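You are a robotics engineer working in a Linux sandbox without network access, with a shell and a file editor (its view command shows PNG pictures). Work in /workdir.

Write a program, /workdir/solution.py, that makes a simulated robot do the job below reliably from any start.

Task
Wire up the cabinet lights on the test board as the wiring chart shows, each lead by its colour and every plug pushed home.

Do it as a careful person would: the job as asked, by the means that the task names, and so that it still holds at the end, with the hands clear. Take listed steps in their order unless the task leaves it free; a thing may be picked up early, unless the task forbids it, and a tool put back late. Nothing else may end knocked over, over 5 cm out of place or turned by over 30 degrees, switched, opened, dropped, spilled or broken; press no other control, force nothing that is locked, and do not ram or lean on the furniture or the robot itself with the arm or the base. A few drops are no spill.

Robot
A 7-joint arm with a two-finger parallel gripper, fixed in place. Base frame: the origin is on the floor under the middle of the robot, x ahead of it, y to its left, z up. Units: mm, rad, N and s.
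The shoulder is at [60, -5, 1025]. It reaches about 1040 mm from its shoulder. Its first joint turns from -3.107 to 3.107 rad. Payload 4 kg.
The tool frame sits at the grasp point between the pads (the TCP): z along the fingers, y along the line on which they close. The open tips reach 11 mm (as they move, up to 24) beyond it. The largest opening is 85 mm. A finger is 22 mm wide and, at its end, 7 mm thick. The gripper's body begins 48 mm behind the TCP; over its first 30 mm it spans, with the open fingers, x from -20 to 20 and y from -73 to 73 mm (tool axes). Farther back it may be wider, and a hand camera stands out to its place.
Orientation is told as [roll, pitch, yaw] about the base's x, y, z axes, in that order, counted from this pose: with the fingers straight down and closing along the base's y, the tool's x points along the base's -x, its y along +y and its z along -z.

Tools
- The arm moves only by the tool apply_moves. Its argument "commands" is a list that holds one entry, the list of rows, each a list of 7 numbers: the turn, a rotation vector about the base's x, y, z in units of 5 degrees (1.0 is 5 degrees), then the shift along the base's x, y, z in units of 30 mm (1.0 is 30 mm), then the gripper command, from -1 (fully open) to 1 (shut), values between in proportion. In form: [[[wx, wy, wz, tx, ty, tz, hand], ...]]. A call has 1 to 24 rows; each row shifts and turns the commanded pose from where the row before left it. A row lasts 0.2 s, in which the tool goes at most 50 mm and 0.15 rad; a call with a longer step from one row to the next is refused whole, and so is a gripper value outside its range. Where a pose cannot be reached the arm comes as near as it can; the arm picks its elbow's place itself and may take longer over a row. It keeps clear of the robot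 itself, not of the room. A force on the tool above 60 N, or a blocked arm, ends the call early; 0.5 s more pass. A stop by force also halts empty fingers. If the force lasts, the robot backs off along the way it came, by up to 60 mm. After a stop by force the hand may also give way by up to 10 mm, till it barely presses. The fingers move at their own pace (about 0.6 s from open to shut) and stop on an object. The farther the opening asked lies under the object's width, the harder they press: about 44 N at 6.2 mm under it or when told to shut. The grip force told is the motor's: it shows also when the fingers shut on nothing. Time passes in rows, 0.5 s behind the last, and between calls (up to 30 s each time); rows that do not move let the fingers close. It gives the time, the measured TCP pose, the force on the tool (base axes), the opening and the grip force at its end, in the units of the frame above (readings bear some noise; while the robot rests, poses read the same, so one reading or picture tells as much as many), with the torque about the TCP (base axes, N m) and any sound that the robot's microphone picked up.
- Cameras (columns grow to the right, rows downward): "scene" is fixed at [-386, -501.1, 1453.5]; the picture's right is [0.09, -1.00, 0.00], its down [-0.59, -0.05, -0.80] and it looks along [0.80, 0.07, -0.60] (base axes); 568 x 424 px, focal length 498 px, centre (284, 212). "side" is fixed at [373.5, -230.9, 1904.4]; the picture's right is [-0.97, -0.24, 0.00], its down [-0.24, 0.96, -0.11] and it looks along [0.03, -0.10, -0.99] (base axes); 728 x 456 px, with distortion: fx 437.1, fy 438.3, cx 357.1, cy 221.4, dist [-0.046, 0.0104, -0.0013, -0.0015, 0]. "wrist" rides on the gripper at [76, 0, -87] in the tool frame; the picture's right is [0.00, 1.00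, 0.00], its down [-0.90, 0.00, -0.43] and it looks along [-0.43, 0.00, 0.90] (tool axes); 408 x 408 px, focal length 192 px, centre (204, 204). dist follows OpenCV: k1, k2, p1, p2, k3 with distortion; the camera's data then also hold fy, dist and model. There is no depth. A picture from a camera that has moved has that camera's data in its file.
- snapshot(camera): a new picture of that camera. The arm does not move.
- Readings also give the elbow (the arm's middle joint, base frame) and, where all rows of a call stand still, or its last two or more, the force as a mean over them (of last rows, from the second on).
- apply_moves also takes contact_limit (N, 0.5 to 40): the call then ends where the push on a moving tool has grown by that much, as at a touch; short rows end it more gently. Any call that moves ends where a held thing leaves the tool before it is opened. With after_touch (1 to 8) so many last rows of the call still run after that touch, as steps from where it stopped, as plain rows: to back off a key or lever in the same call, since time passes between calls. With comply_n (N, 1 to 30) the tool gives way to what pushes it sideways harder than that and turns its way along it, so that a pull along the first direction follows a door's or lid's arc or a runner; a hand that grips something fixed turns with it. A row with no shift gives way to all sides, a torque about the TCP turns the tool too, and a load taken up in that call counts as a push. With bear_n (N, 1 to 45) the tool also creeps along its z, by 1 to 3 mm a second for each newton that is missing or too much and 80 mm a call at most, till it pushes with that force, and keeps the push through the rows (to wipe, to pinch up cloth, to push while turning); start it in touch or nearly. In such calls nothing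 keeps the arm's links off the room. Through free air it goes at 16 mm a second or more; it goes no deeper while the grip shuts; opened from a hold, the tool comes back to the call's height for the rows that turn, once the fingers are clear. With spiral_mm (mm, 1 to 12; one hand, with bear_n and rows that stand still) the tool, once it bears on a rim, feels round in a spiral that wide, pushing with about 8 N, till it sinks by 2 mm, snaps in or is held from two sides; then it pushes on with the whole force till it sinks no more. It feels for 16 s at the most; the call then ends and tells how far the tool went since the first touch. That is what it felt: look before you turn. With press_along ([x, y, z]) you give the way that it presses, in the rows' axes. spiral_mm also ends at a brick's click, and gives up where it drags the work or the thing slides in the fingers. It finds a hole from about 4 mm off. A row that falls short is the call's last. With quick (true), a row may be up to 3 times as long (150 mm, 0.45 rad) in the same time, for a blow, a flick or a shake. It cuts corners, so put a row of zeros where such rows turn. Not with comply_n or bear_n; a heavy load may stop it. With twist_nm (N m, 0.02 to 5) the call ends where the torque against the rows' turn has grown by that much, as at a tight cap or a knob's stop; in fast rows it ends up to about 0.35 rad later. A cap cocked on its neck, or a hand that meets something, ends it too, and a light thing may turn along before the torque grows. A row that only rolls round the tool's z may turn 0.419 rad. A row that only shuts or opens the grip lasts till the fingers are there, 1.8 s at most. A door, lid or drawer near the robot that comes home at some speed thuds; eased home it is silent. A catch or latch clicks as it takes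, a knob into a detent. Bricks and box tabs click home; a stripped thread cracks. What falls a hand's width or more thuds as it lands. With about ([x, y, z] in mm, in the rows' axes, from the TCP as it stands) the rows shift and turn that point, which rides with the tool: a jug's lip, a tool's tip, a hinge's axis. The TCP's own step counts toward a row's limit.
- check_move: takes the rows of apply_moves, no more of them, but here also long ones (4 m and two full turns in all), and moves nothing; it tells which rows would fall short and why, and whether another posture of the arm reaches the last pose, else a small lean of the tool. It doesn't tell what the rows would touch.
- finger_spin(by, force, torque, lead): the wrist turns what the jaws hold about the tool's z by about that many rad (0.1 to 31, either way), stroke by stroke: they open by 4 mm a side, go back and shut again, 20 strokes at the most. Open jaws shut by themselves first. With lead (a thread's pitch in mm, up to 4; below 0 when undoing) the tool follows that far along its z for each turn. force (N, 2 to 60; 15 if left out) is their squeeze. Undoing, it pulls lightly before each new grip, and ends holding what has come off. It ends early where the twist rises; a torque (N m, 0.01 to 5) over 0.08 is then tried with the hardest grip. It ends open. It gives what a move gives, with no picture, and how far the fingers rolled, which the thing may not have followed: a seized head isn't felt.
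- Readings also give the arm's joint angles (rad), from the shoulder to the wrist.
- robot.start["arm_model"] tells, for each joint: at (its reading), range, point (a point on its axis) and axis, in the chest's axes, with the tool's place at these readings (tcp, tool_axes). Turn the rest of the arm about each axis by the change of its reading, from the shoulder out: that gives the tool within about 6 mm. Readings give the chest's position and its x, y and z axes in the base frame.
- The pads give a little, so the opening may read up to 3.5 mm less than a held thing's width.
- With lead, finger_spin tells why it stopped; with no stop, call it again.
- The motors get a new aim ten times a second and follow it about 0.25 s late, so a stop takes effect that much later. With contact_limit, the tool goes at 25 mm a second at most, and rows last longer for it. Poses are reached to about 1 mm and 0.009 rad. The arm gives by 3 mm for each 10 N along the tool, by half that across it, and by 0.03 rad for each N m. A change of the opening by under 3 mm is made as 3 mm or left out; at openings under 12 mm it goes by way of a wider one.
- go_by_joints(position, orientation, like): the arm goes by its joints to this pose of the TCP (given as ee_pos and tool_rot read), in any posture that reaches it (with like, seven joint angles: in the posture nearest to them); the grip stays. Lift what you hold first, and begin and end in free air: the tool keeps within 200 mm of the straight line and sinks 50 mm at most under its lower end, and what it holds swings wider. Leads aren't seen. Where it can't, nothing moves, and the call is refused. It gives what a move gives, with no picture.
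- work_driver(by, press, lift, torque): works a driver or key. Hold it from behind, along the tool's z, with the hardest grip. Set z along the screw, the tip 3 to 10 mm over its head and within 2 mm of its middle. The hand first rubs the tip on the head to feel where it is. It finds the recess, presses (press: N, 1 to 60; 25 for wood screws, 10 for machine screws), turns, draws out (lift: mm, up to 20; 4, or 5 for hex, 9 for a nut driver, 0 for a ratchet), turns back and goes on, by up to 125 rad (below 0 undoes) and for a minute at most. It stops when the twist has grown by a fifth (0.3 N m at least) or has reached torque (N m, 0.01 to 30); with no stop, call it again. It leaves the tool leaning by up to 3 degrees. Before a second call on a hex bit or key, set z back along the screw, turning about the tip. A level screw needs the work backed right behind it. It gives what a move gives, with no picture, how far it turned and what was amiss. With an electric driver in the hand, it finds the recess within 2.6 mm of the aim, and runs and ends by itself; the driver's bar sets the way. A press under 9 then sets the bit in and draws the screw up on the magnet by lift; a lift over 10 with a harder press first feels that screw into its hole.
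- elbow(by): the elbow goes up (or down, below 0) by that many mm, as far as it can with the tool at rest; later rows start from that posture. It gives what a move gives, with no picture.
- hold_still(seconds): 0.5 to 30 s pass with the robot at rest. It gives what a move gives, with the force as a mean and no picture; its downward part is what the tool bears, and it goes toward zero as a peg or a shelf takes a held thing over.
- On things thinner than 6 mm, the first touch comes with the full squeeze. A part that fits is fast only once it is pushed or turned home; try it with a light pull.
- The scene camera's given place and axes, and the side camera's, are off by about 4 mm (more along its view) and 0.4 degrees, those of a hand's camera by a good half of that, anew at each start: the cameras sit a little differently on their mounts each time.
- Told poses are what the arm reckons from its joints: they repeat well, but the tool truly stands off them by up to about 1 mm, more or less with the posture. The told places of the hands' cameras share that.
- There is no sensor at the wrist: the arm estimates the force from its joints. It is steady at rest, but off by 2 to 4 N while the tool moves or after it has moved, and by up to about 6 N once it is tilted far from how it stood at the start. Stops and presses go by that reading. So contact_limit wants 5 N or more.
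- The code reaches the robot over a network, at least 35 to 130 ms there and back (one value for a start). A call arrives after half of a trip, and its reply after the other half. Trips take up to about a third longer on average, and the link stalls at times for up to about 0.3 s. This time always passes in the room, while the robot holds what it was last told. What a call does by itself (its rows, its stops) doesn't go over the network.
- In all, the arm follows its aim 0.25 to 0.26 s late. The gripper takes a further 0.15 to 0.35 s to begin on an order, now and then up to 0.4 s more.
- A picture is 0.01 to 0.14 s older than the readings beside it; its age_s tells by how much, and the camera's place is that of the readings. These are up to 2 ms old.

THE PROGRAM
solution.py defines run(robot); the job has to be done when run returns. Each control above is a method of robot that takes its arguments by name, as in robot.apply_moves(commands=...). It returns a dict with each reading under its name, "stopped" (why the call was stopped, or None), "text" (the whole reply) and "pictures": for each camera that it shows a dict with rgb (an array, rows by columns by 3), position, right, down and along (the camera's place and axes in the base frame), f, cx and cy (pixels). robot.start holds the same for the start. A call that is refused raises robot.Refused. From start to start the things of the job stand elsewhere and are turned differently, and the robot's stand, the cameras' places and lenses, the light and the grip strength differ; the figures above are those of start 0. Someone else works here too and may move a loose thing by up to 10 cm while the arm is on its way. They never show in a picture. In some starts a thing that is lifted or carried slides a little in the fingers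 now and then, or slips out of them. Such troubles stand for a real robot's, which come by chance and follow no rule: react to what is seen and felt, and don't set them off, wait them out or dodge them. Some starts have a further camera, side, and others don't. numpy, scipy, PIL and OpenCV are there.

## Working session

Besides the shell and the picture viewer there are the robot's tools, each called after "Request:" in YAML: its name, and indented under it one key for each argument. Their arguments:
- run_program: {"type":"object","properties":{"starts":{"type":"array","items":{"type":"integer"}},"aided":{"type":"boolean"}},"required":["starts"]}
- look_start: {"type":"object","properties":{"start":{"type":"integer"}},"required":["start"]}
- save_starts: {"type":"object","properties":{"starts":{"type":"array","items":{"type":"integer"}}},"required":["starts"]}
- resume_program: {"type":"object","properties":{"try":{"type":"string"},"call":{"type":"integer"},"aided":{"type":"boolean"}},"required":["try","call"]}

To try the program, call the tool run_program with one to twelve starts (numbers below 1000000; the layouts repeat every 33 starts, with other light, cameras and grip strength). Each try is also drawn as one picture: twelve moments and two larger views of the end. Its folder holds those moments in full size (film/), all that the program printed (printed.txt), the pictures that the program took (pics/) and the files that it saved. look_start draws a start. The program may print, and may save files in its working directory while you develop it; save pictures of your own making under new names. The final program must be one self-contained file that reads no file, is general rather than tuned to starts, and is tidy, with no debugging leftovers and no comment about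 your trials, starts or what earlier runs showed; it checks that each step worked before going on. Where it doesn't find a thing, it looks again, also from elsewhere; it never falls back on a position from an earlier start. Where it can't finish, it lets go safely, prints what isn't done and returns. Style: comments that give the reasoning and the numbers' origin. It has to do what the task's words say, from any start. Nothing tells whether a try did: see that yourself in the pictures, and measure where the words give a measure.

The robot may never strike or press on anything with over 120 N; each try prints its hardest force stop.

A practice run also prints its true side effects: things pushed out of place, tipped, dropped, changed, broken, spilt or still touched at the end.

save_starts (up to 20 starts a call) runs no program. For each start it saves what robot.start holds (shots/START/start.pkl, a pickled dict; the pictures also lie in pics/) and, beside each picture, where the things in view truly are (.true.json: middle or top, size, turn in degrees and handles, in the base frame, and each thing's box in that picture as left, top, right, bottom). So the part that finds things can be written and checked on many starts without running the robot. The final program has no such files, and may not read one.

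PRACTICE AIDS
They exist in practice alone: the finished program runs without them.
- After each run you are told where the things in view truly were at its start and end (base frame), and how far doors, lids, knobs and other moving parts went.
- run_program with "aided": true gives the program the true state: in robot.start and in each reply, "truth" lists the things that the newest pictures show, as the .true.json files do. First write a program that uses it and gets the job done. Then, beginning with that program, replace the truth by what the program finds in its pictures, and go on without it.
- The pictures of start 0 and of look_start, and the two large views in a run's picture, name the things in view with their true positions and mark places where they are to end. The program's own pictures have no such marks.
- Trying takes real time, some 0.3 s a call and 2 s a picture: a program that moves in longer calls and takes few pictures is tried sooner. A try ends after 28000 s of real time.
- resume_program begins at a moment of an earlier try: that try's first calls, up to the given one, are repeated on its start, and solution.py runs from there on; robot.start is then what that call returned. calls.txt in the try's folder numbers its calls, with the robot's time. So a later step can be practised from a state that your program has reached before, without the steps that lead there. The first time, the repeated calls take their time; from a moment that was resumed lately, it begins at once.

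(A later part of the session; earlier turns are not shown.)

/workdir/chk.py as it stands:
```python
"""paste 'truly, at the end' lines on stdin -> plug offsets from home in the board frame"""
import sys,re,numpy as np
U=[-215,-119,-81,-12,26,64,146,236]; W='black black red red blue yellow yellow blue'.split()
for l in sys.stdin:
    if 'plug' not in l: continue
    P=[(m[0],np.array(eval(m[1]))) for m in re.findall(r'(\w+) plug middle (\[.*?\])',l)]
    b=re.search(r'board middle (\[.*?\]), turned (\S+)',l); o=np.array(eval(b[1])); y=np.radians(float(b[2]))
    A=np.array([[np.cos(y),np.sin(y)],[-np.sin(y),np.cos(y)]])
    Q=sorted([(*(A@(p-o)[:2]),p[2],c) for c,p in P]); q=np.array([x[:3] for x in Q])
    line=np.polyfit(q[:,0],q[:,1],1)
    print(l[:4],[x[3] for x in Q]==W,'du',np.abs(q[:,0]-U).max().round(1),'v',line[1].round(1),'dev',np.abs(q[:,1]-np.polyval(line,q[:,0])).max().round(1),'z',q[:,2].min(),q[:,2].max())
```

Request:
run_program:
  starts: [600000,601003,602006,603009,604012,605015,606018,607021,608024,609027,610030,611033]

```text
start 600000: the program ran to its end; ended at 423 s after 216 calls; force stops 0; side effects: none; picture: runs/026_start600000/film.png
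truly, at the start (base frame, mm): black lead middle [723.0, -39.0, 763.0]; black plug middle [811.0, -98.0, 767.0], turned -139.0 degrees; black plug middle [769.0, -135.0, 767.0], turned -139.0 degrees; red lead middle [655.0, -98.0, 763.0]; red plug middle [743.0, -157.0, 767.0], turned -139.0 degrees; red plug middle [700.0, -193.0, 767.0], turned -139.0 degrees; blue lead middle [95.0, -582.0, 763.0]; blue plug middle [183.0, -641.0, 767.0], turned -139.0 degrees; blue plug middle [141.0, -678.0, 767.0], turned -139.0 degrees; yellow lead middle [163.0, -523.0, 763.0]; yellow plug middle [251.0, -582.0, 767.0], turned -139.0 degrees; yellow plug middle [209.0, -619.0, 767.0], turned -139.0 degrees; light test board middle [429.0, -334.0, 772.0], turned -139.0 degrees; wiring chart middle [704.0, -428.0, 877.0], turned -131.0 degrees
truly, at the end (base frame, mm): black lead middle [473.0, -122.0, 761.0]; black plug middle [570.0, -168.0, 781.0], turned -139.0 degrees; black plug middle [498.0, -231.0, 781.0], turned -139.0 degrees; red lead middle [378.0, -203.0, 761.0]; red plug middle [469.0, -256.0, 781.0], turned -139.0 degrees; red plug middle [417.0, -301.0, 781.0], turned -139.0 degrees; blue lead middle [252.0, -329.0, 766.0]; blue plug middle [388.0, -326.0, 781.0], turned -139.0 degrees; blue plug middle [229.0, -463.0, 781.0], turned -140.0 degrees; yellow lead middle [264.0, -302.0, 760.0]; yellow plug middle [359.0, -351.0, 781.0], turned -139.0 degrees; yellow plug middle [297.0, -404.0, 781.0], turned -139.0 degrees; light test board middle [429.0, -334.0, 772.0], turned -139.0 degrees; wiring chart middle [704.0, -428.0, 877.0], turned -131.0 degrees

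start 601003: the program ran to its end; ended at 453 s after 221 calls; force stops 0; side effects: none; picture: runs/026_start601003/film.png
truly, at the start (base frame, mm): black lead middle [765.0, -52.0, 763.0]; black plug middle [857.0, -104.0, 767.0], turned -135.0 degrees; black plug middle [817.0, -144.0, 767.0], turned -135.0 degrees; red lead middle [701.0, -116.0, 763.0]; red plug middle [793.0, -168.0, 767.0], turned -135.0 degrees; red plug middle [754.0, -208.0, 767.0], turned -135.0 degrees; blue lead middle [179.0, -640.0, 763.0]; blue plug middle [271.0, -692.0, 767.0], turned -135.0 degrees; blue plug middle [231.0, -732.0, 767.0], turned -135.0 degrees; yellow lead middle [242.0, -576.0, 763.0]; yellow plug middle [334.0, -628.0, 767.0], turned -135.0 degrees; yellow plug middle [295.0, -668.0, 767.0], turned -135.0 degrees
truly, at the end (base frame, mm): black lead middle [521.0, -153.0, 761.0]; black plug middle [621.0, -192.0, 781.0], turned -135.0 degrees; black plug middle [554.0, -260.0, 781.0], turned -135.0 degrees; red lead middle [432.0, -241.0, 761.0]; red plug middle [527.0, -286.0, 781.0], turned -135.0 degrees; red plug middle [478.0, -335.0, 781.0], turned -135.0 degrees; blue lead middle [316.0, -376.0, 766.0]; blue plug middle [451.0, -362.0, 781.0], turned -134.0 degrees; blue plug middle [303.0, -511.0, 781.0], turned -135.0 degrees; yellow lead middle [325.0, -348.0, 761.0]; yellow plug middle [424.0, -389.0, 781.0], turned -135.0 degrees; yellow plug middle [367.0, -447.0, 781.0], turned -135.0 degrees; light test board middle [493.0, -367.0, 772.0], turned -135.0 degrees; wiring chart middle [620.0, -590.0, 877.0], turned -126.0 degrees
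truly, parts that move: laser bracket slides from 0 (shut) to 160 (open) mm: -0 at the start, -0 to -0 on the way, -0 at the end

start 602006: the program ran to its end; ended at 444 s after 223 calls; force stops 0; side effects: none; picture: runs/026_start602006/film.png
truly, at the start (base frame, mm): black lead middle [632.0, -57.0, 763.0]; black plug middle [726.0, -105.0, 767.0], turned -133.0 degrees; black plug middle [688.0, -147.0, 767.0], turned -133.0 degrees; red lead middle [571.0, -123.0, 763.0]; red plug middle [665.0, -172.0, 767.0], turned -133.0 degrees; red plug middle [627.0, -213.0, 767.0], turned -133.0 degrees; blue lead middle [69.0, -667.0, 763.0]; blue plug middle [163.0, -715.0, 767.0], turned -133.0 degrees; blue plug middle [125.0, -757.0, 767.0], turned -133.0 degrees; yellow lead middle [130.0, -601.0, 763.0]; yellow plug middle [224.0, -649.0, 767.0], turned -133.0 degrees; yellow plug middle [186.0, -690.0, 767.0], turned -133.0 degrees
truly, at the end (base frame, mm): black lead middle [393.0, -167.0, 760.0]; black plug middle [494.0, -202.0, 781.0], turned -133.0 degrees; black plug middle [429.0, -272.0, 781.0], turned -133.0 degrees; red lead middle [307.0, -258.0, 761.0]; red plug middle [403.0, -300.0, 781.0], turned -133.0 degrees; red plug middle [356.0, -351.0, 781.0], turned -133.0 degrees; blue lead middle [196.0, -397.0, 767.0]; blue plug middle [330.0, -379.0, 781.0], turned -132.0 degrees; blue plug middle [188.0, -533.0, 781.0], turned -133.0 degrees; yellow lead middle [204.0, -370.0, 761.0]; yellow plug middle [305.0, -407.0, 781.0], turned -133.0 degrees; yellow plug middle [249.0, -467.0, 781.0], turned -133.0 degrees; light test board middle [373.0, -382.0, 772.0], turned -133.0 degrees; wiring chart middle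 [560.0, -631.0, 877.0], turned -147.0 degrees
truly, parts that move: laser bracket slides from 0 (shut) to 160 (open) mm: -0 at the start, -0 to -0 on the way, -0 at the end

start 603009: the program ran to its end; ended at 439 s after 225 calls; force stops 0; side effects: none; picture: runs/026_start603009/film.png
truly, at the start (base frame, mm): black lead middle [684.0, -112.0, 763.0]; black plug middle [780.0, -156.0, 767.0], turned -130.0 degrees; black plug middle [744.0, -199.0, 767.0], turned -130.0 degrees; red lead middle [626.0, -181.0, 763.0]; red plug middle [722.0, -225.0, 767.0], turned -130.0 degrees; red plug middle [686.0, -268.0, 767.0], turned -130.0 degrees; blue lead middle [152.0, -749.0, 763.0]; blue plug middle [248.0, -793.0, 767.0], turned -130.0 degrees; blue plug middle [212.0, -836.0, 767.0], turned -130.0 degrees; yellow lead middle [209.0, -680.0, 763.0]; yellow plug middle [306.0, -724.0, 767.0], turned -130.0 degrees; yellow plug middle [270.0, -767.0, 767.0], turned -130.0 degrees; light test board middle [441.0, -450.0, 772.0], turned -130.0 degrees
truly, at the end (base frame, mm): black lead middle [452.0, -234.0, 760.0]; black plug middle [554.0, -264.0, 781.0], turned -130.0 degrees; black plug middle [492.0, -338.0, 781.0], turned -130.0 degrees; red lead middle [369.0, -330.0, 760.0]; red plug middle [468.0, -367.0, 781.0], turned -130.0 degrees; red plug middle [424.0, -420.0, 781.0], turned -130.0 degrees; blue lead middle [266.0, -473.0, 766.0]; blue plug middle [399.0, -449.0, 781.0], turned -129.0 degrees; blue plug middle [265.0, -610.0, 781.0], turned -131.0 degrees; yellow lead middle [272.0, -446.0, 761.0]; yellow plug middle [375.0, -478.0, 781.0], turned -130.0 degrees; yellow plug middle [322.0, -541.0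, 781.0], turned -130.0 degrees; light test board middle [442.0, -450.0, 772.0], turned -130.0 degrees; wiring chart middle [600.0, -702.0, 877.0], turned -147.0 degrees
truly, parts that move: laser bracket slides from 0 (shut) to 160 (open) mm: -0 at the start, -0 to -0 on the way, -0 at the end

start 604012: the program ran to its end; ended at 442 s after 217 calls; force stops 0; side effects: none; picture: runs/026_start604012/film.png
truly, at the start (base frame, mm): black lead middle [504.0, 419.0, 763.0]; black plug middle [606.0, 448.0, 767.0], turned -90.0 degrees; black plug middle [606.0, 392.0, 767.0], turned -90.0 degrees; red lead middle [504.0, 329.0, 763.0]; red plug middle [606.0, 358.0, 767.0], turned -90.0 degrees; red plug middle [606.0, 302.0, 767.0], turned -90.0 degrees; blue lead middle [505.0, -411.0, 763.0]; blue plug middle [607.0, -382.0, 767.0], turned -90.0 degrees; blue plug middle [607.0, -438.0, 767.0], turned -90.0 degrees; yellow lead middle [505.0, -321.0, 763.0]; yellow plug middle [607.0, -292.0, 767.0], turned -90.0 degrees; yellow plug middle [607.0, -348.0, 767.0], turned -90.0 degrees; light test board middle [535.0, 5.0, 772.0], turned -90.0 degrees
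truly, at the end (base frame, mm): black lead middle [403.0, 176.0, 761.0]; black plug middle [501.0, 220.0, 781.0], turned -90.0 degrees; black plug middle [501.0, 123.0, 781.0], turned -90.0 degrees; red lead middle [402.0, 51.0, 761.0]; red plug middle [501.0, 86.0, 781.0], turned -90.0 degrees; red plug middle [501.0, 17.0, 781.0], turned -90.0 degrees; blue lead middle [415.0, -127.0, 766.0]; blue plug middle [502.0, -22.0, 781.0], turned -89.0 degrees; blue plug middle [502.0, -231.0, 781.0], turned -91.0 degrees; yellow lead middle [403.0, -100.0, 761.0]; yellow plug middle [502.0, -60.0, 781.0], turned -90.0 degrees; yellow plug middle [502.0, -141.0, 781.0], turned -90.0 degrees; light test board middle [535.0, 5.0, 772.0], turned -90.0 degrees; wiring chart middle [796.0, -45.0, 877.0], turned -92.0 degrees

start 605015: the program ran to its end; ended at 442 s after 226 calls; force stops 0; side effects: none; picture: runs/026_start605015/film.png
truly, at the start (base frame, mm): black lead middle [726.0, -111.0, 763.0]; black plug middle [818.0, -163.0, 767.0], turned -135.0 degrees; black plug middle [778.0, -203.0, 767.0], turned -135.0 degrees; red lead middle [662.0, -174.0, 763.0]; red plug middle [754.0, -227.0, 767.0], turned -135.0 degrees; red plug middle [714.0, -266.0, 767.0], turned -135.0 degrees; blue lead middle [138.0, -697.0, 763.0]; blue plug middle [230.0, -749.0, 767.0], turned -135.0 degrees; blue plug middle [191.0, -789.0, 767.0], turned -135.0 degrees; yellow lead middle [202.0, -633.0, 763.0]; yellow plug middle [294.0, -686.0, 767.0], turned -135.0 degrees; yellow plug middle [254.0, -725.0, 767.0], turned -135.0 degrees; light test board middle [453.0, -425.0, 772.0], turned -135.0 degrees
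truly, at the end (base frame, mm): black lead middle [484.0, -210.0, 760.0]; black plug middle [582.0, -250.0, 781.0], turned -135.0 degrees; black plug middle [514.0, -317.0, 781.0], turned -135.0 degrees; red lead middle [393.0, -299.0, 759.0]; red plug middle [488.0, -344.0, 781.0], turned -135.0 degrees; red plug middle [439.0, -393.0, 781.0], turned -135.0 degrees; blue lead middle [276.0, -433.0, 766.0]; blue plug middle [412.0, -420.0, 781.0], turned -135.0 degrees; blue plug middle [263.0, -568.0, 781.0], turned -135.0 degrees; yellow lead middle [286.0, -406.0, 759.0]; yellow plug middle [385.0, -447.0, 781.0], turned -135.0 degrees; yellow plug middle [327.0, -505.0, 781.0], turned -135.0 degrees; light test board middle [454.0, -425.0, 772.0], turned -135.0 degrees; wiring chart middle [754.0, -600.0, 877.0], turned -132.0 degrees

start 606018: the program ran to its end; ended at 446 s after 216 calls; force stops 0; side effects: none; picture: runs/026_start606018/film.png
truly, at the start (base frame, mm): black lead middle [476.0, 237.0, 763.0]; black plug middle [575.0, 274.0, 767.0], turned -85.0 degrees; black plug middle [580.0, 218.0, 767.0], turned -85.0 degrees; red lead middle [484.0, 148.0, 763.0]; red plug middle [583.0, 184.0, 767.0], turned -85.0 degrees; red plug middle [588.0, 128.0, 767.0], turned -85.0 degrees; blue lead middle [545.0, -590.0, 763.0]; blue plug middle [644.0, -554.0, 767.0], turned -85.0 degrees; blue plug middle [648.0, -609.0, 767.0], turned -85.0 degrees; yellow lead middle [537.0, -500.0, 763.0]; yellow plug middle [636.0, -464.0, 767.0], turned -85.0 degrees; yellow plug middle [641.0, -520.0, 767.0], turned -85.0 degrees; light test board middle [540.0, -174.0, 772.0], turned -85.0 degrees; wiring chart middle [856.0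, -47.0, 877.0], turned -91.0 degrees
truly, at the end (base frame, mm): black lead middle [396.0, -13.0, 760.0]; black plug middle [490.0, 38.0, 781.0], turned -85.0 degrees; black plug middle [498.0, -58.0, 781.0], turned -85.0 degrees; red lead middle [404.0, -139.0, 761.0]; red plug middle [501.0, -96.0, 780.0], turned -85.0 degrees; red plug middle [506.0, -165.0, 781.0], turned -85.0 degrees; blue lead middle [432.0, -314.0, 766.0]; blue plug middle [509.0, -203.0, 781.0], turned -85.0 degrees; blue plug middle [527.0, -411.0, 781.0], turned -86.0 degrees; yellow lead middle [417.0, -289.0, 761.0]; yellow plug middle [513.0, -240.0, 781.0], turned -85.0 degrees; yellow plug middle [519.0, -322.0, 781.0], turned -85.0 degrees; light test board middle [541.0, -174.0, 772.0], turned -85.0 degrees; wiring chart middle [856.0, -47.0, 877.0], turned -91.0 degrees
truly, parts that move: laser bracket slides from 0 (shut) to 160 (open) mm: -0 at the start, -0 to -0 on the way, -0 at the end

start 607021: the program ran to its end; ended at 436 s after 221 calls; force stops 0; side effects: none; picture: runs/026_start607021/film.png
truly, at the start (base frame, mm): black lead middle [696.0, -101.0, 763.0]; black plug middle [790.0, -150.0, 767.0], turned -133.0 degrees; black plug middle [752.0, -191.0, 767.0], turned -133.0 degrees; red lead middle [635.0, -167.0, 763.0]; red plug middle [729.0, -216.0, 767.0], turned -133.0 degrees; red plug middle [691.0, -257.0, 767.0], turned -133.0 degrees; blue lead middle [133.0, -711.0, 763.0]; blue plug middle [227.0, -760.0, 767.0], turned -133.0 degrees; blue plug middle [189.0, -801.0, 767.0], turned -133.0 degrees; yellow lead middle [194.0, -645.0, 763.0]; yellow plug middle [288.0, -694.0, 767.0], turned -133.0 degrees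; yellow plug middle [250.0, -735.0, 767.0], turned -133.0 degrees
truly, at the end (base frame, mm): black lead middle [458.0, -210.0, 760.0]; black plug middle [558.0, -246.0, 781.0], turned -133.0 degrees; black plug middle [493.0, -317.0, 780.0], turned -133.0 degrees; red lead middle [371.0, -303.0, 759.0]; red plug middle [467.0, -345.0, 781.0], turned -133.0 degrees; red plug middle [421.0, -395.0, 781.0], turned -133.0 degrees; blue lead middle [260.0, -442.0, 766.0]; blue plug middle [395.0, -423.0, 781.0], turned -132.0 degrees; blue plug middle [252.0, -577.0, 781.0], turned -133.0 degrees; yellow lead middle [269.0, -414.0, 759.0]; yellow plug middle [369.0, -451.0, 781.0], turned -133.0 degrees; yellow plug middle [313.0, -511.0, 781.0], turned -133.0 degrees; light test board middle [437.0, -427.0, 772.0], turned -133.0 degrees; wiring chart middle [674.0, -654.0, 877.0], turned -134.0 degrees

start 608024: the program ran to its end; ended at 433 s after 227 calls; force stops 0; side effects: none; picture: runs/026_start608024/film.png
truly, at the start (base frame, mm): black lead middle [712.0, -122.0, 763.0]; black plug middle [804.0, -174.0, 767.0], turned -135.0 degrees; black plug middle [764.0, -214.0, 767.0], turned -135.0 degrees; red lead middle [648.0, -185.0, 763.0]; red plug middle [740.0, -238.0, 767.0], turned -135.0 degrees; red plug middle [701.0, -277.0, 767.0], turned -135.0 degrees; blue lead middle [125.0, -709.0, 763.0]; blue plug middle [217.0, -761.0, 767.0], turned -135.0 degrees; blue plug middle [177.0, -800.0, 767.0], turned -135.0 degrees; yellow lead middle [188.0, -645.0, 763.0]; yellow plug middle [280.0, -697.0, 767.0], turned -135.0 degrees; yellow plug middle [241.0, -737.0, 767.0], turned -135.0 degrees; light test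 board middle [440.0, -436.0, 772.0], turned -135.0 degrees
truly, at the end (base frame, mm): black lead middle [469.0, -222.0, 760.0]; black plug middle [568.0, -261.0, 781.0], turned -135.0 degrees; black plug middle [501.0, -329.0, 781.0], turned -135.0 degrees; red lead middle [379.0, -310.0, 759.0]; red plug middle [474.0, -356.0, 781.0], turned -135.0 degrees; red plug middle [425.0, -405.0, 781.0], turned -135.0 degrees; blue lead middle [262.0, -445.0, 766.0]; blue plug middle [398.0, -431.0, 781.0], turned -135.0 degrees; blue plug middle [250.0, -580.0, 781.0], turned -136.0 degrees; yellow lead middle [272.0, -418.0, 759.0]; yellow plug middle [371.0, -458.0, 781.0], turned -135.0 degrees; yellow plug middle [313.0, -516.0, 781.0], turned -135.0 degrees; light test board middle [440.0, -437.0, 772.0], turned -135.0 degrees

start 609027: the program ran to its end; ended at 428 s after 222 calls; force stops 0; side effects: none; picture: runs/026_start609027/film.png
truly, at the start (base frame, mm): black lead middle [19.0, 706.0, 763.0]; black plug middle [76.0, 795.0, 767.0], turned -48.0 degrees; black plug middle [114.0, 754.0, 767.0], turned -48.0 degrees; red lead middle [79.0, 639.0, 763.0]; red plug middle [137.0, 728.0, 767.0], turned -48.0 degrees; red plug middle [174.0, 687.0, 767.0], turned -48.0 degrees; blue lead middle [573.0, 89.0, 763.0]; blue plug middle [630.0, 177.0, 767.0], turned -48.0 degrees; blue plug middle [668.0, 136.0, 767.0], turned -48.0 degrees; yellow lead middle [513.0, 155.0, 763.0]; yellow plug middle [570.0, 244.0, 767.0], turned -48.0 degrees; yellow plug middle [608.0, 203.0, 767.0], turned -48.0 degrees; light test board middle [319.0, 418.0, 772.0], turned -48.0 degrees; wiring chart middle [586.0, 546.0, 877.0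], turned -57.0 degrees
truly, at the end (base frame, mm): black lead middle [107.0, 458.0, 761.0]; black plug middle [151.0, 556.0, 781.0], turned -48.0 degrees; black plug middle [215.0, 484.0, 781.0], turned -48.0 degrees; red lead middle [190.0, 364.0, 760.0]; red plug middle [240.0, 456.0, 781.0], turned -48.0 degrees; red plug middle [286.0, 405.0, 781.0], turned -48.0 degrees; blue lead middle [317.0, 240.0, 766.0]; blue plug middle [312.0, 376.0, 781.0], turned -48.0 degrees; blue plug middle [451.0, 220.0, 781.0], turned -49.0 degrees; yellow lead middle [291.0, 252.0, 759.0]; yellow plug middle [337.0, 348.0, 781.0], turned -48.0 degrees; yellow plug middle [392.0, 287.0, 781.0], turned -48.0 degrees; light test board middle [319.0, 418.0, 772.0], turned -48.0 degrees; wiring chart middle [586.0, 546.0, 877.0], turned -57.0 degrees

start 610030: the program ran to its end; ended at 433 s after 224 calls; force stops 0; side effects: none; picture: runs/026_start610030/film.png
truly, at the start (base frame, mm): black lead middle [628.0, -158.0, 763.0]; black plug middle [715.0, -217.0, 767.0], turned -139.0 degrees; black plug middle [673.0, -254.0, 767.0], turned -139.0 degrees; red lead middle [559.0, -217.0, 763.0]; red plug middle [647.0, -276.0, 767.0], turned -139.0 degrees; red plug middle [605.0, -313.0, 767.0], turned -139.0 degrees; blue lead middle [-2.0, -699.0, 763.0]; blue plug middle [86.0, -758.0, 767.0], turned -139.0 degrees; blue plug middle [43.0, -794.0, 767.0], turned -139.0 degrees; yellow lead middle [66.0, -640.0, 763.0]; yellow plug middle [154.0, -699.0, 767.0], turned -139.0 degrees; yellow plug middle [111.0, -736.0, 767.0], turned -139.0 degrees; light test board middle [333.0, -452.0, 772.0], turned -139.0 degrees
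truly, at the end (base frame, mm): black lead middle [377.0, -240.0, 762.0]; black plug middle [474.0, -286.0, 781.0], turned -139.0 degrees; black plug middle [401.0, -349.0, 781.0], turned -139.0 degrees; red lead middle [281.0, -321.0, 761.0]; red plug middle [372.0, -374.0, 781.0], turned -139.0 degrees; red plug middle [320.0, -418.0, 781.0], turned -140.0 degrees; blue lead middle [155.0, -446.0, 767.0]; blue plug middle [291.0, -443.0, 781.0], turned -139.0 degrees; blue plug middle [132.0, -580.0, 781.0], turned -140.0 degrees; yellow lead middle [167.0, -419.0, 761.0]; yellow plug middle [262.0, -468.0, 781.0], turned -139.0 degrees; yellow plug middle [200.0, -521.0, 781.0], turned -139.0 degrees; light test board middle [333.0, -452.0, 772.0], turned -139.0 degrees; wiring chart middle [545.0, -642.0, 877.0], turned -136.0 degrees

start 611033: the program ran to its end; ended at 441 s after 217 calls; force stops 0; side effects: none; picture: runs/026_start611033/film.png
truly, at the start (base frame, mm): black lead middle [461.0, 429.0, 763.0]; black plug middle [564.0, 454.0, 767.0], turned -92.0 degrees; black plug middle [562.0, 398.0, 767.0], turned -92.0 degrees; red lead middle [458.0, 339.0, 763.0]; red plug middle [561.0, 364.0, 767.0], turned -92.0 degrees; red plug middle [559.0, 308.0, 767.0], turned -92.0 degrees; blue lead middle [434.0, -400.0, 763.0]; blue plug middle [536.0, -375.0, 767.0], turned -92.0 degrees; blue plug middle [534.0, -431.0, 767.0], turned -92.0 degrees; yellow lead middle [436.0, -310.0, 763.0]; yellow plug middle [539.0, -285.0, 767.0], turned -92.0 degrees; yellow plug middle [537.0, -341.0, 767.0], turned -92.0 degrees; light test board middle [477.0, 14.0, 772.0], turned -92.0 degrees; wiring chart middle [781.0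, 80.0, 877.0], turned -106.0 degrees
truly, at the end (base frame, mm): black lead middle [352.0, 190.0, 761.0]; black plug middle [451.0, 230.0, 781.0], turned -92.0 degrees; black plug middle [448.0, 134.0, 781.0], turned -92.0 degrees; red lead middle [346.0, 64.0, 760.0]; red plug middle [447.0, 96.0, 781.0], turned -92.0 degrees; red plug middle [444.0, 27.0, 781.0], turned -92.0 degrees; blue lead middle [353.0, -113.0, 766.0]; blue plug middle [443.0, -11.0, 781.0], turned -91.0 degrees; blue plug middle [436.0, -221.0, 781.0], turned -93.0 degrees; yellow lead middle [342.0, -86.0, 760.0]; yellow plug middle [442.0, -49.0, 781.0], turned -92.0 degrees; yellow plug middle [439.0, -131.0, 781.0], turned -92.0 degrees; light test board middle [477.0, 14.0, 772.0], turned -92.0 degrees; wiring chart middle [781.0, 80.0, 877.0], turned -106.0 degrees
```

```bash
cd /workdir && ls runs/026_start611033 runs/026_start611033/film | head -30; cat runs/026_*/printed.txt | head; python chk.py <<'E'
0000 black plug middle [570.0, -168.0, 781.0], black plug middle [498.0, -231.0, 781.0], red plug middle [469.0, -256.0, 781.0], red plug middle [417.0, -301.0, 781.0], blue plug middle [388.0, -326.0, 781.0], blue plug middle [229.0, -463.0, 781.0], yellow plug middle [359.0, -351.0, 781.0], yellow plug middle [297.0, -404.0, 781.0], board middle [429.0, -334.0, 772.0], turned -139.0 degrees
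1003 black plug middle [621.0, -192.0, 781.0], black plug middle [554.0, -260.0, 781.0], red plug middle [527.0, -286.0, 781.0], red plug middle [478.0, -335.0, 781.0], blue plug middle [451.0, -362.0, 781.0], blue plug middle [303.0, -511.0, 781.0], yellow plug middle [424.0, -389.0, 781.0], yellow plug middle [367.0, -447.0, 781.0], board middle [493.0, -367.0, 772.0], turned -135.0 degrees
2006 black plug middle [494.0, -202.0, 781.0], black plug middle [429.0, -272.0, 781.0], red plug middle [403.0, -300.0, 781.0], red plug middle [356.0, -351.0, 781.0], blue plug middle [330.0, -379.0, 781.0], blue plug middle [188.0, -533.0, 781.0], yellow plug middle [305.0, -407.0, 781.0], yellow plug middle [249.0, -467.0, 781.0], board middle [373.0, -382.0, 772.0], turned -133.0 degrees
3009 black plug middle [554.0, -264.0, 781.0], black plug middle [492.0, -338.0, 781.0], red plug middle [468.0, -367.0, 781.0], red plug middle [424.0, -420.0, 781.0], blue plug middle [399.0, -449.0, 781.0], blue plug middle [265.0, -610.0, 781.0], yellow plug middle [375.0, -478.0, 781.0], yellow plug middle [322.0, -541.0, 781.0], board middle [442.0, -450.0, 772.0], turned -130.0 degrees
4012 black plug middle [501.0, 220.0, 781.0], black plug middle [501.0, 123.0, 781.0], red plug middle [501.0, 86.0, 781.0], red plug middle [501.0, 17.0, 781.0], blue plug middle [502.0, -22.0, 781.0], blue plug middle [502.0, -231.0, 781.0], yellow plug middle [502.0, -60.0, 781.0], yellow plug middle [502.0, -141.0, 781.0], board middle [535.0, 5.0, 772.0], turned -90.0 degrees
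5015 black plug middle [582.0, -250.0, 781.0], black plug middle [514.0, -317.0, 781.0], red plug middle [488.0, -344.0, 781.0], red plug middle [439.0, -393.0, 781.0], blue plug middle [412.0, -420.0, 781.0], blue plug middle [263.0, -568.0, 781.0], yellow plug middle [385.0, -447.0, 781.0], yellow plug middle [327.0, -505.0, 781.0], board middle [454.0, -425.0, 772.0], turned -135.0 degrees
6018 black plug middle [490.0, 38.0, 781.0], black plug middle [498.0, -58.0, 781.0], red plug middle [501.0, -96.0, 780.0], red plug middle [506.0, -165.0, 781.0], blue plug middle [509.0, -203.0, 781.0], blue plug middle [527.0, -411.0, 781.0], yellow plug middle [513.0, -240.0, 781.0], yellow plug middle [519.0, -322.0, 781.0], board middle [541.0, -174.0, 772.0], turned -85.0 degrees
7021 black plug middle [558.0, -246.0, 781.0], black plug middle [493.0, -317.0, 780.0], red plug middle [467.0, -345.0, 781.0], red plug middle [421.0, -395.0, 781.0], blue plug middle [395.0, -423.0, 781.0], blue plug middle [252.0, -577.0, 781.0], yellow plug middle [369.0, -451.0, 781.0], yellow plug middle [313.0, -511.0, 781.0], board middle [437.0, -427.0, 772.0], turned -133.0 degrees
8024 black plug middle [568.0, -261.0, 781.0], black plug middle [501.0, -329.0, 781.0], red plug middle [474.0, -356.0, 781.0], red plug middle [425.0, -405.0, 781.0], blue plug middle [398.0, -431.0, 781.0], blue plug middle [250.0, -580.0, 781.0], yellow plug middle [371.0, -458.0, 781.0], yellow plug middle [313.0, -516.0, 781.0], board middle [440.0, -437.0, 772.0], turned -135.0 degrees
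9027 black plug middle [151.0, 556.0, 781.0], black plug middle [215.0, 484.0, 781.0], red plug middle [240.0, 456.0, 781.0], red plug middle [286.0, 405.0, 781.0], blue plug middle [312.0, 376.0, 781.0], blue plug middle [451.0, 220.0, 781.0], yellow plug middle [337.0, 348.0, 781.0], yellow plug middle [392.0, 287.0, 781.0], board middle [319.0, 418.0, 772.0], turned -48.0 degrees
0030 black plug middle [474.0, -286.0, 781.0], black plug middle [401.0, -349.0, 781.0], red plug middle [372.0, -374.0, 781.0], red plug middle [320.0, -418.0, 781.0], blue plug middle [291.0, -443.0, 781.0], blue plug middle [132.0, -580.0, 781.0], yellow plug middle [262.0, -468.0, 781.0], yellow plug middle [200.0, -521.0, 781.0], board middle [333.0, -452.0, 772.0], turned -139.0 degrees
1033 black plug middle [451.0, 230.0, 781.0], black plug middle [448.0, 134.0, 781.0], red plug middle [447.0, 96.0, 781.0], red plug middle [444.0, 27.0, 781.0], blue plug middle [443.0, -11.0, 781.0], blue plug middle [436.0, -221.0, 781.0], yellow plug middle [442.0, -49.0, 781.0], yellow plug middle [439.0, -131.0, 781.0], board middle [477.0, 14.0, 772.0], turned -92.0 degrees
E
```

```text
runs/026_start611033:
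calls.txt
film
film.png
pics
printed.txt
solution.py

runs/026_start611033/film:
00_0s.png
01_34s.png
02_60s.png
03_83s.png
04_111s.png
05_133s.png
06_168s.png
07_207s.png
08_244s.png
09_300s.png
10_376s.png
11_441s.png
0000 True du 0.6 v -33.0 dev 0.4 z 781.0 781.0
1003 True du 0.7 v -33.0 dev 0.6 z 781.0 781.0
2006 True du 1.1 v -33.4 dev 0.4 z 781.0 781.0
3009 True du 1.1 v -33.4 dev 0.3 z 781.0 781.0
4012 True du 1.0 v -33.5 dev 0.4 z 781.0 781.0
5015 True du 0.7 v -33.4 dev 0.6 z 781.0 781.0
6018 True du 1.1 v -33.7 dev 0.6 z 780.0 781.0
7021 True du 0.6 v -33.7 dev 0.4 z 780.0 781.0
8024 True du 0.5 v -33.6 dev 0.4 z 781.0 781.0
9027 True du 0.5 v -33.3 dev 0.4 z 781.0 781.0
0030 True du 0.5 v -34.0 dev 0.3 z 781.0 781.0
1033 True du 0.3 v -33.1 dev 0.3 z 781.0 781.0
```

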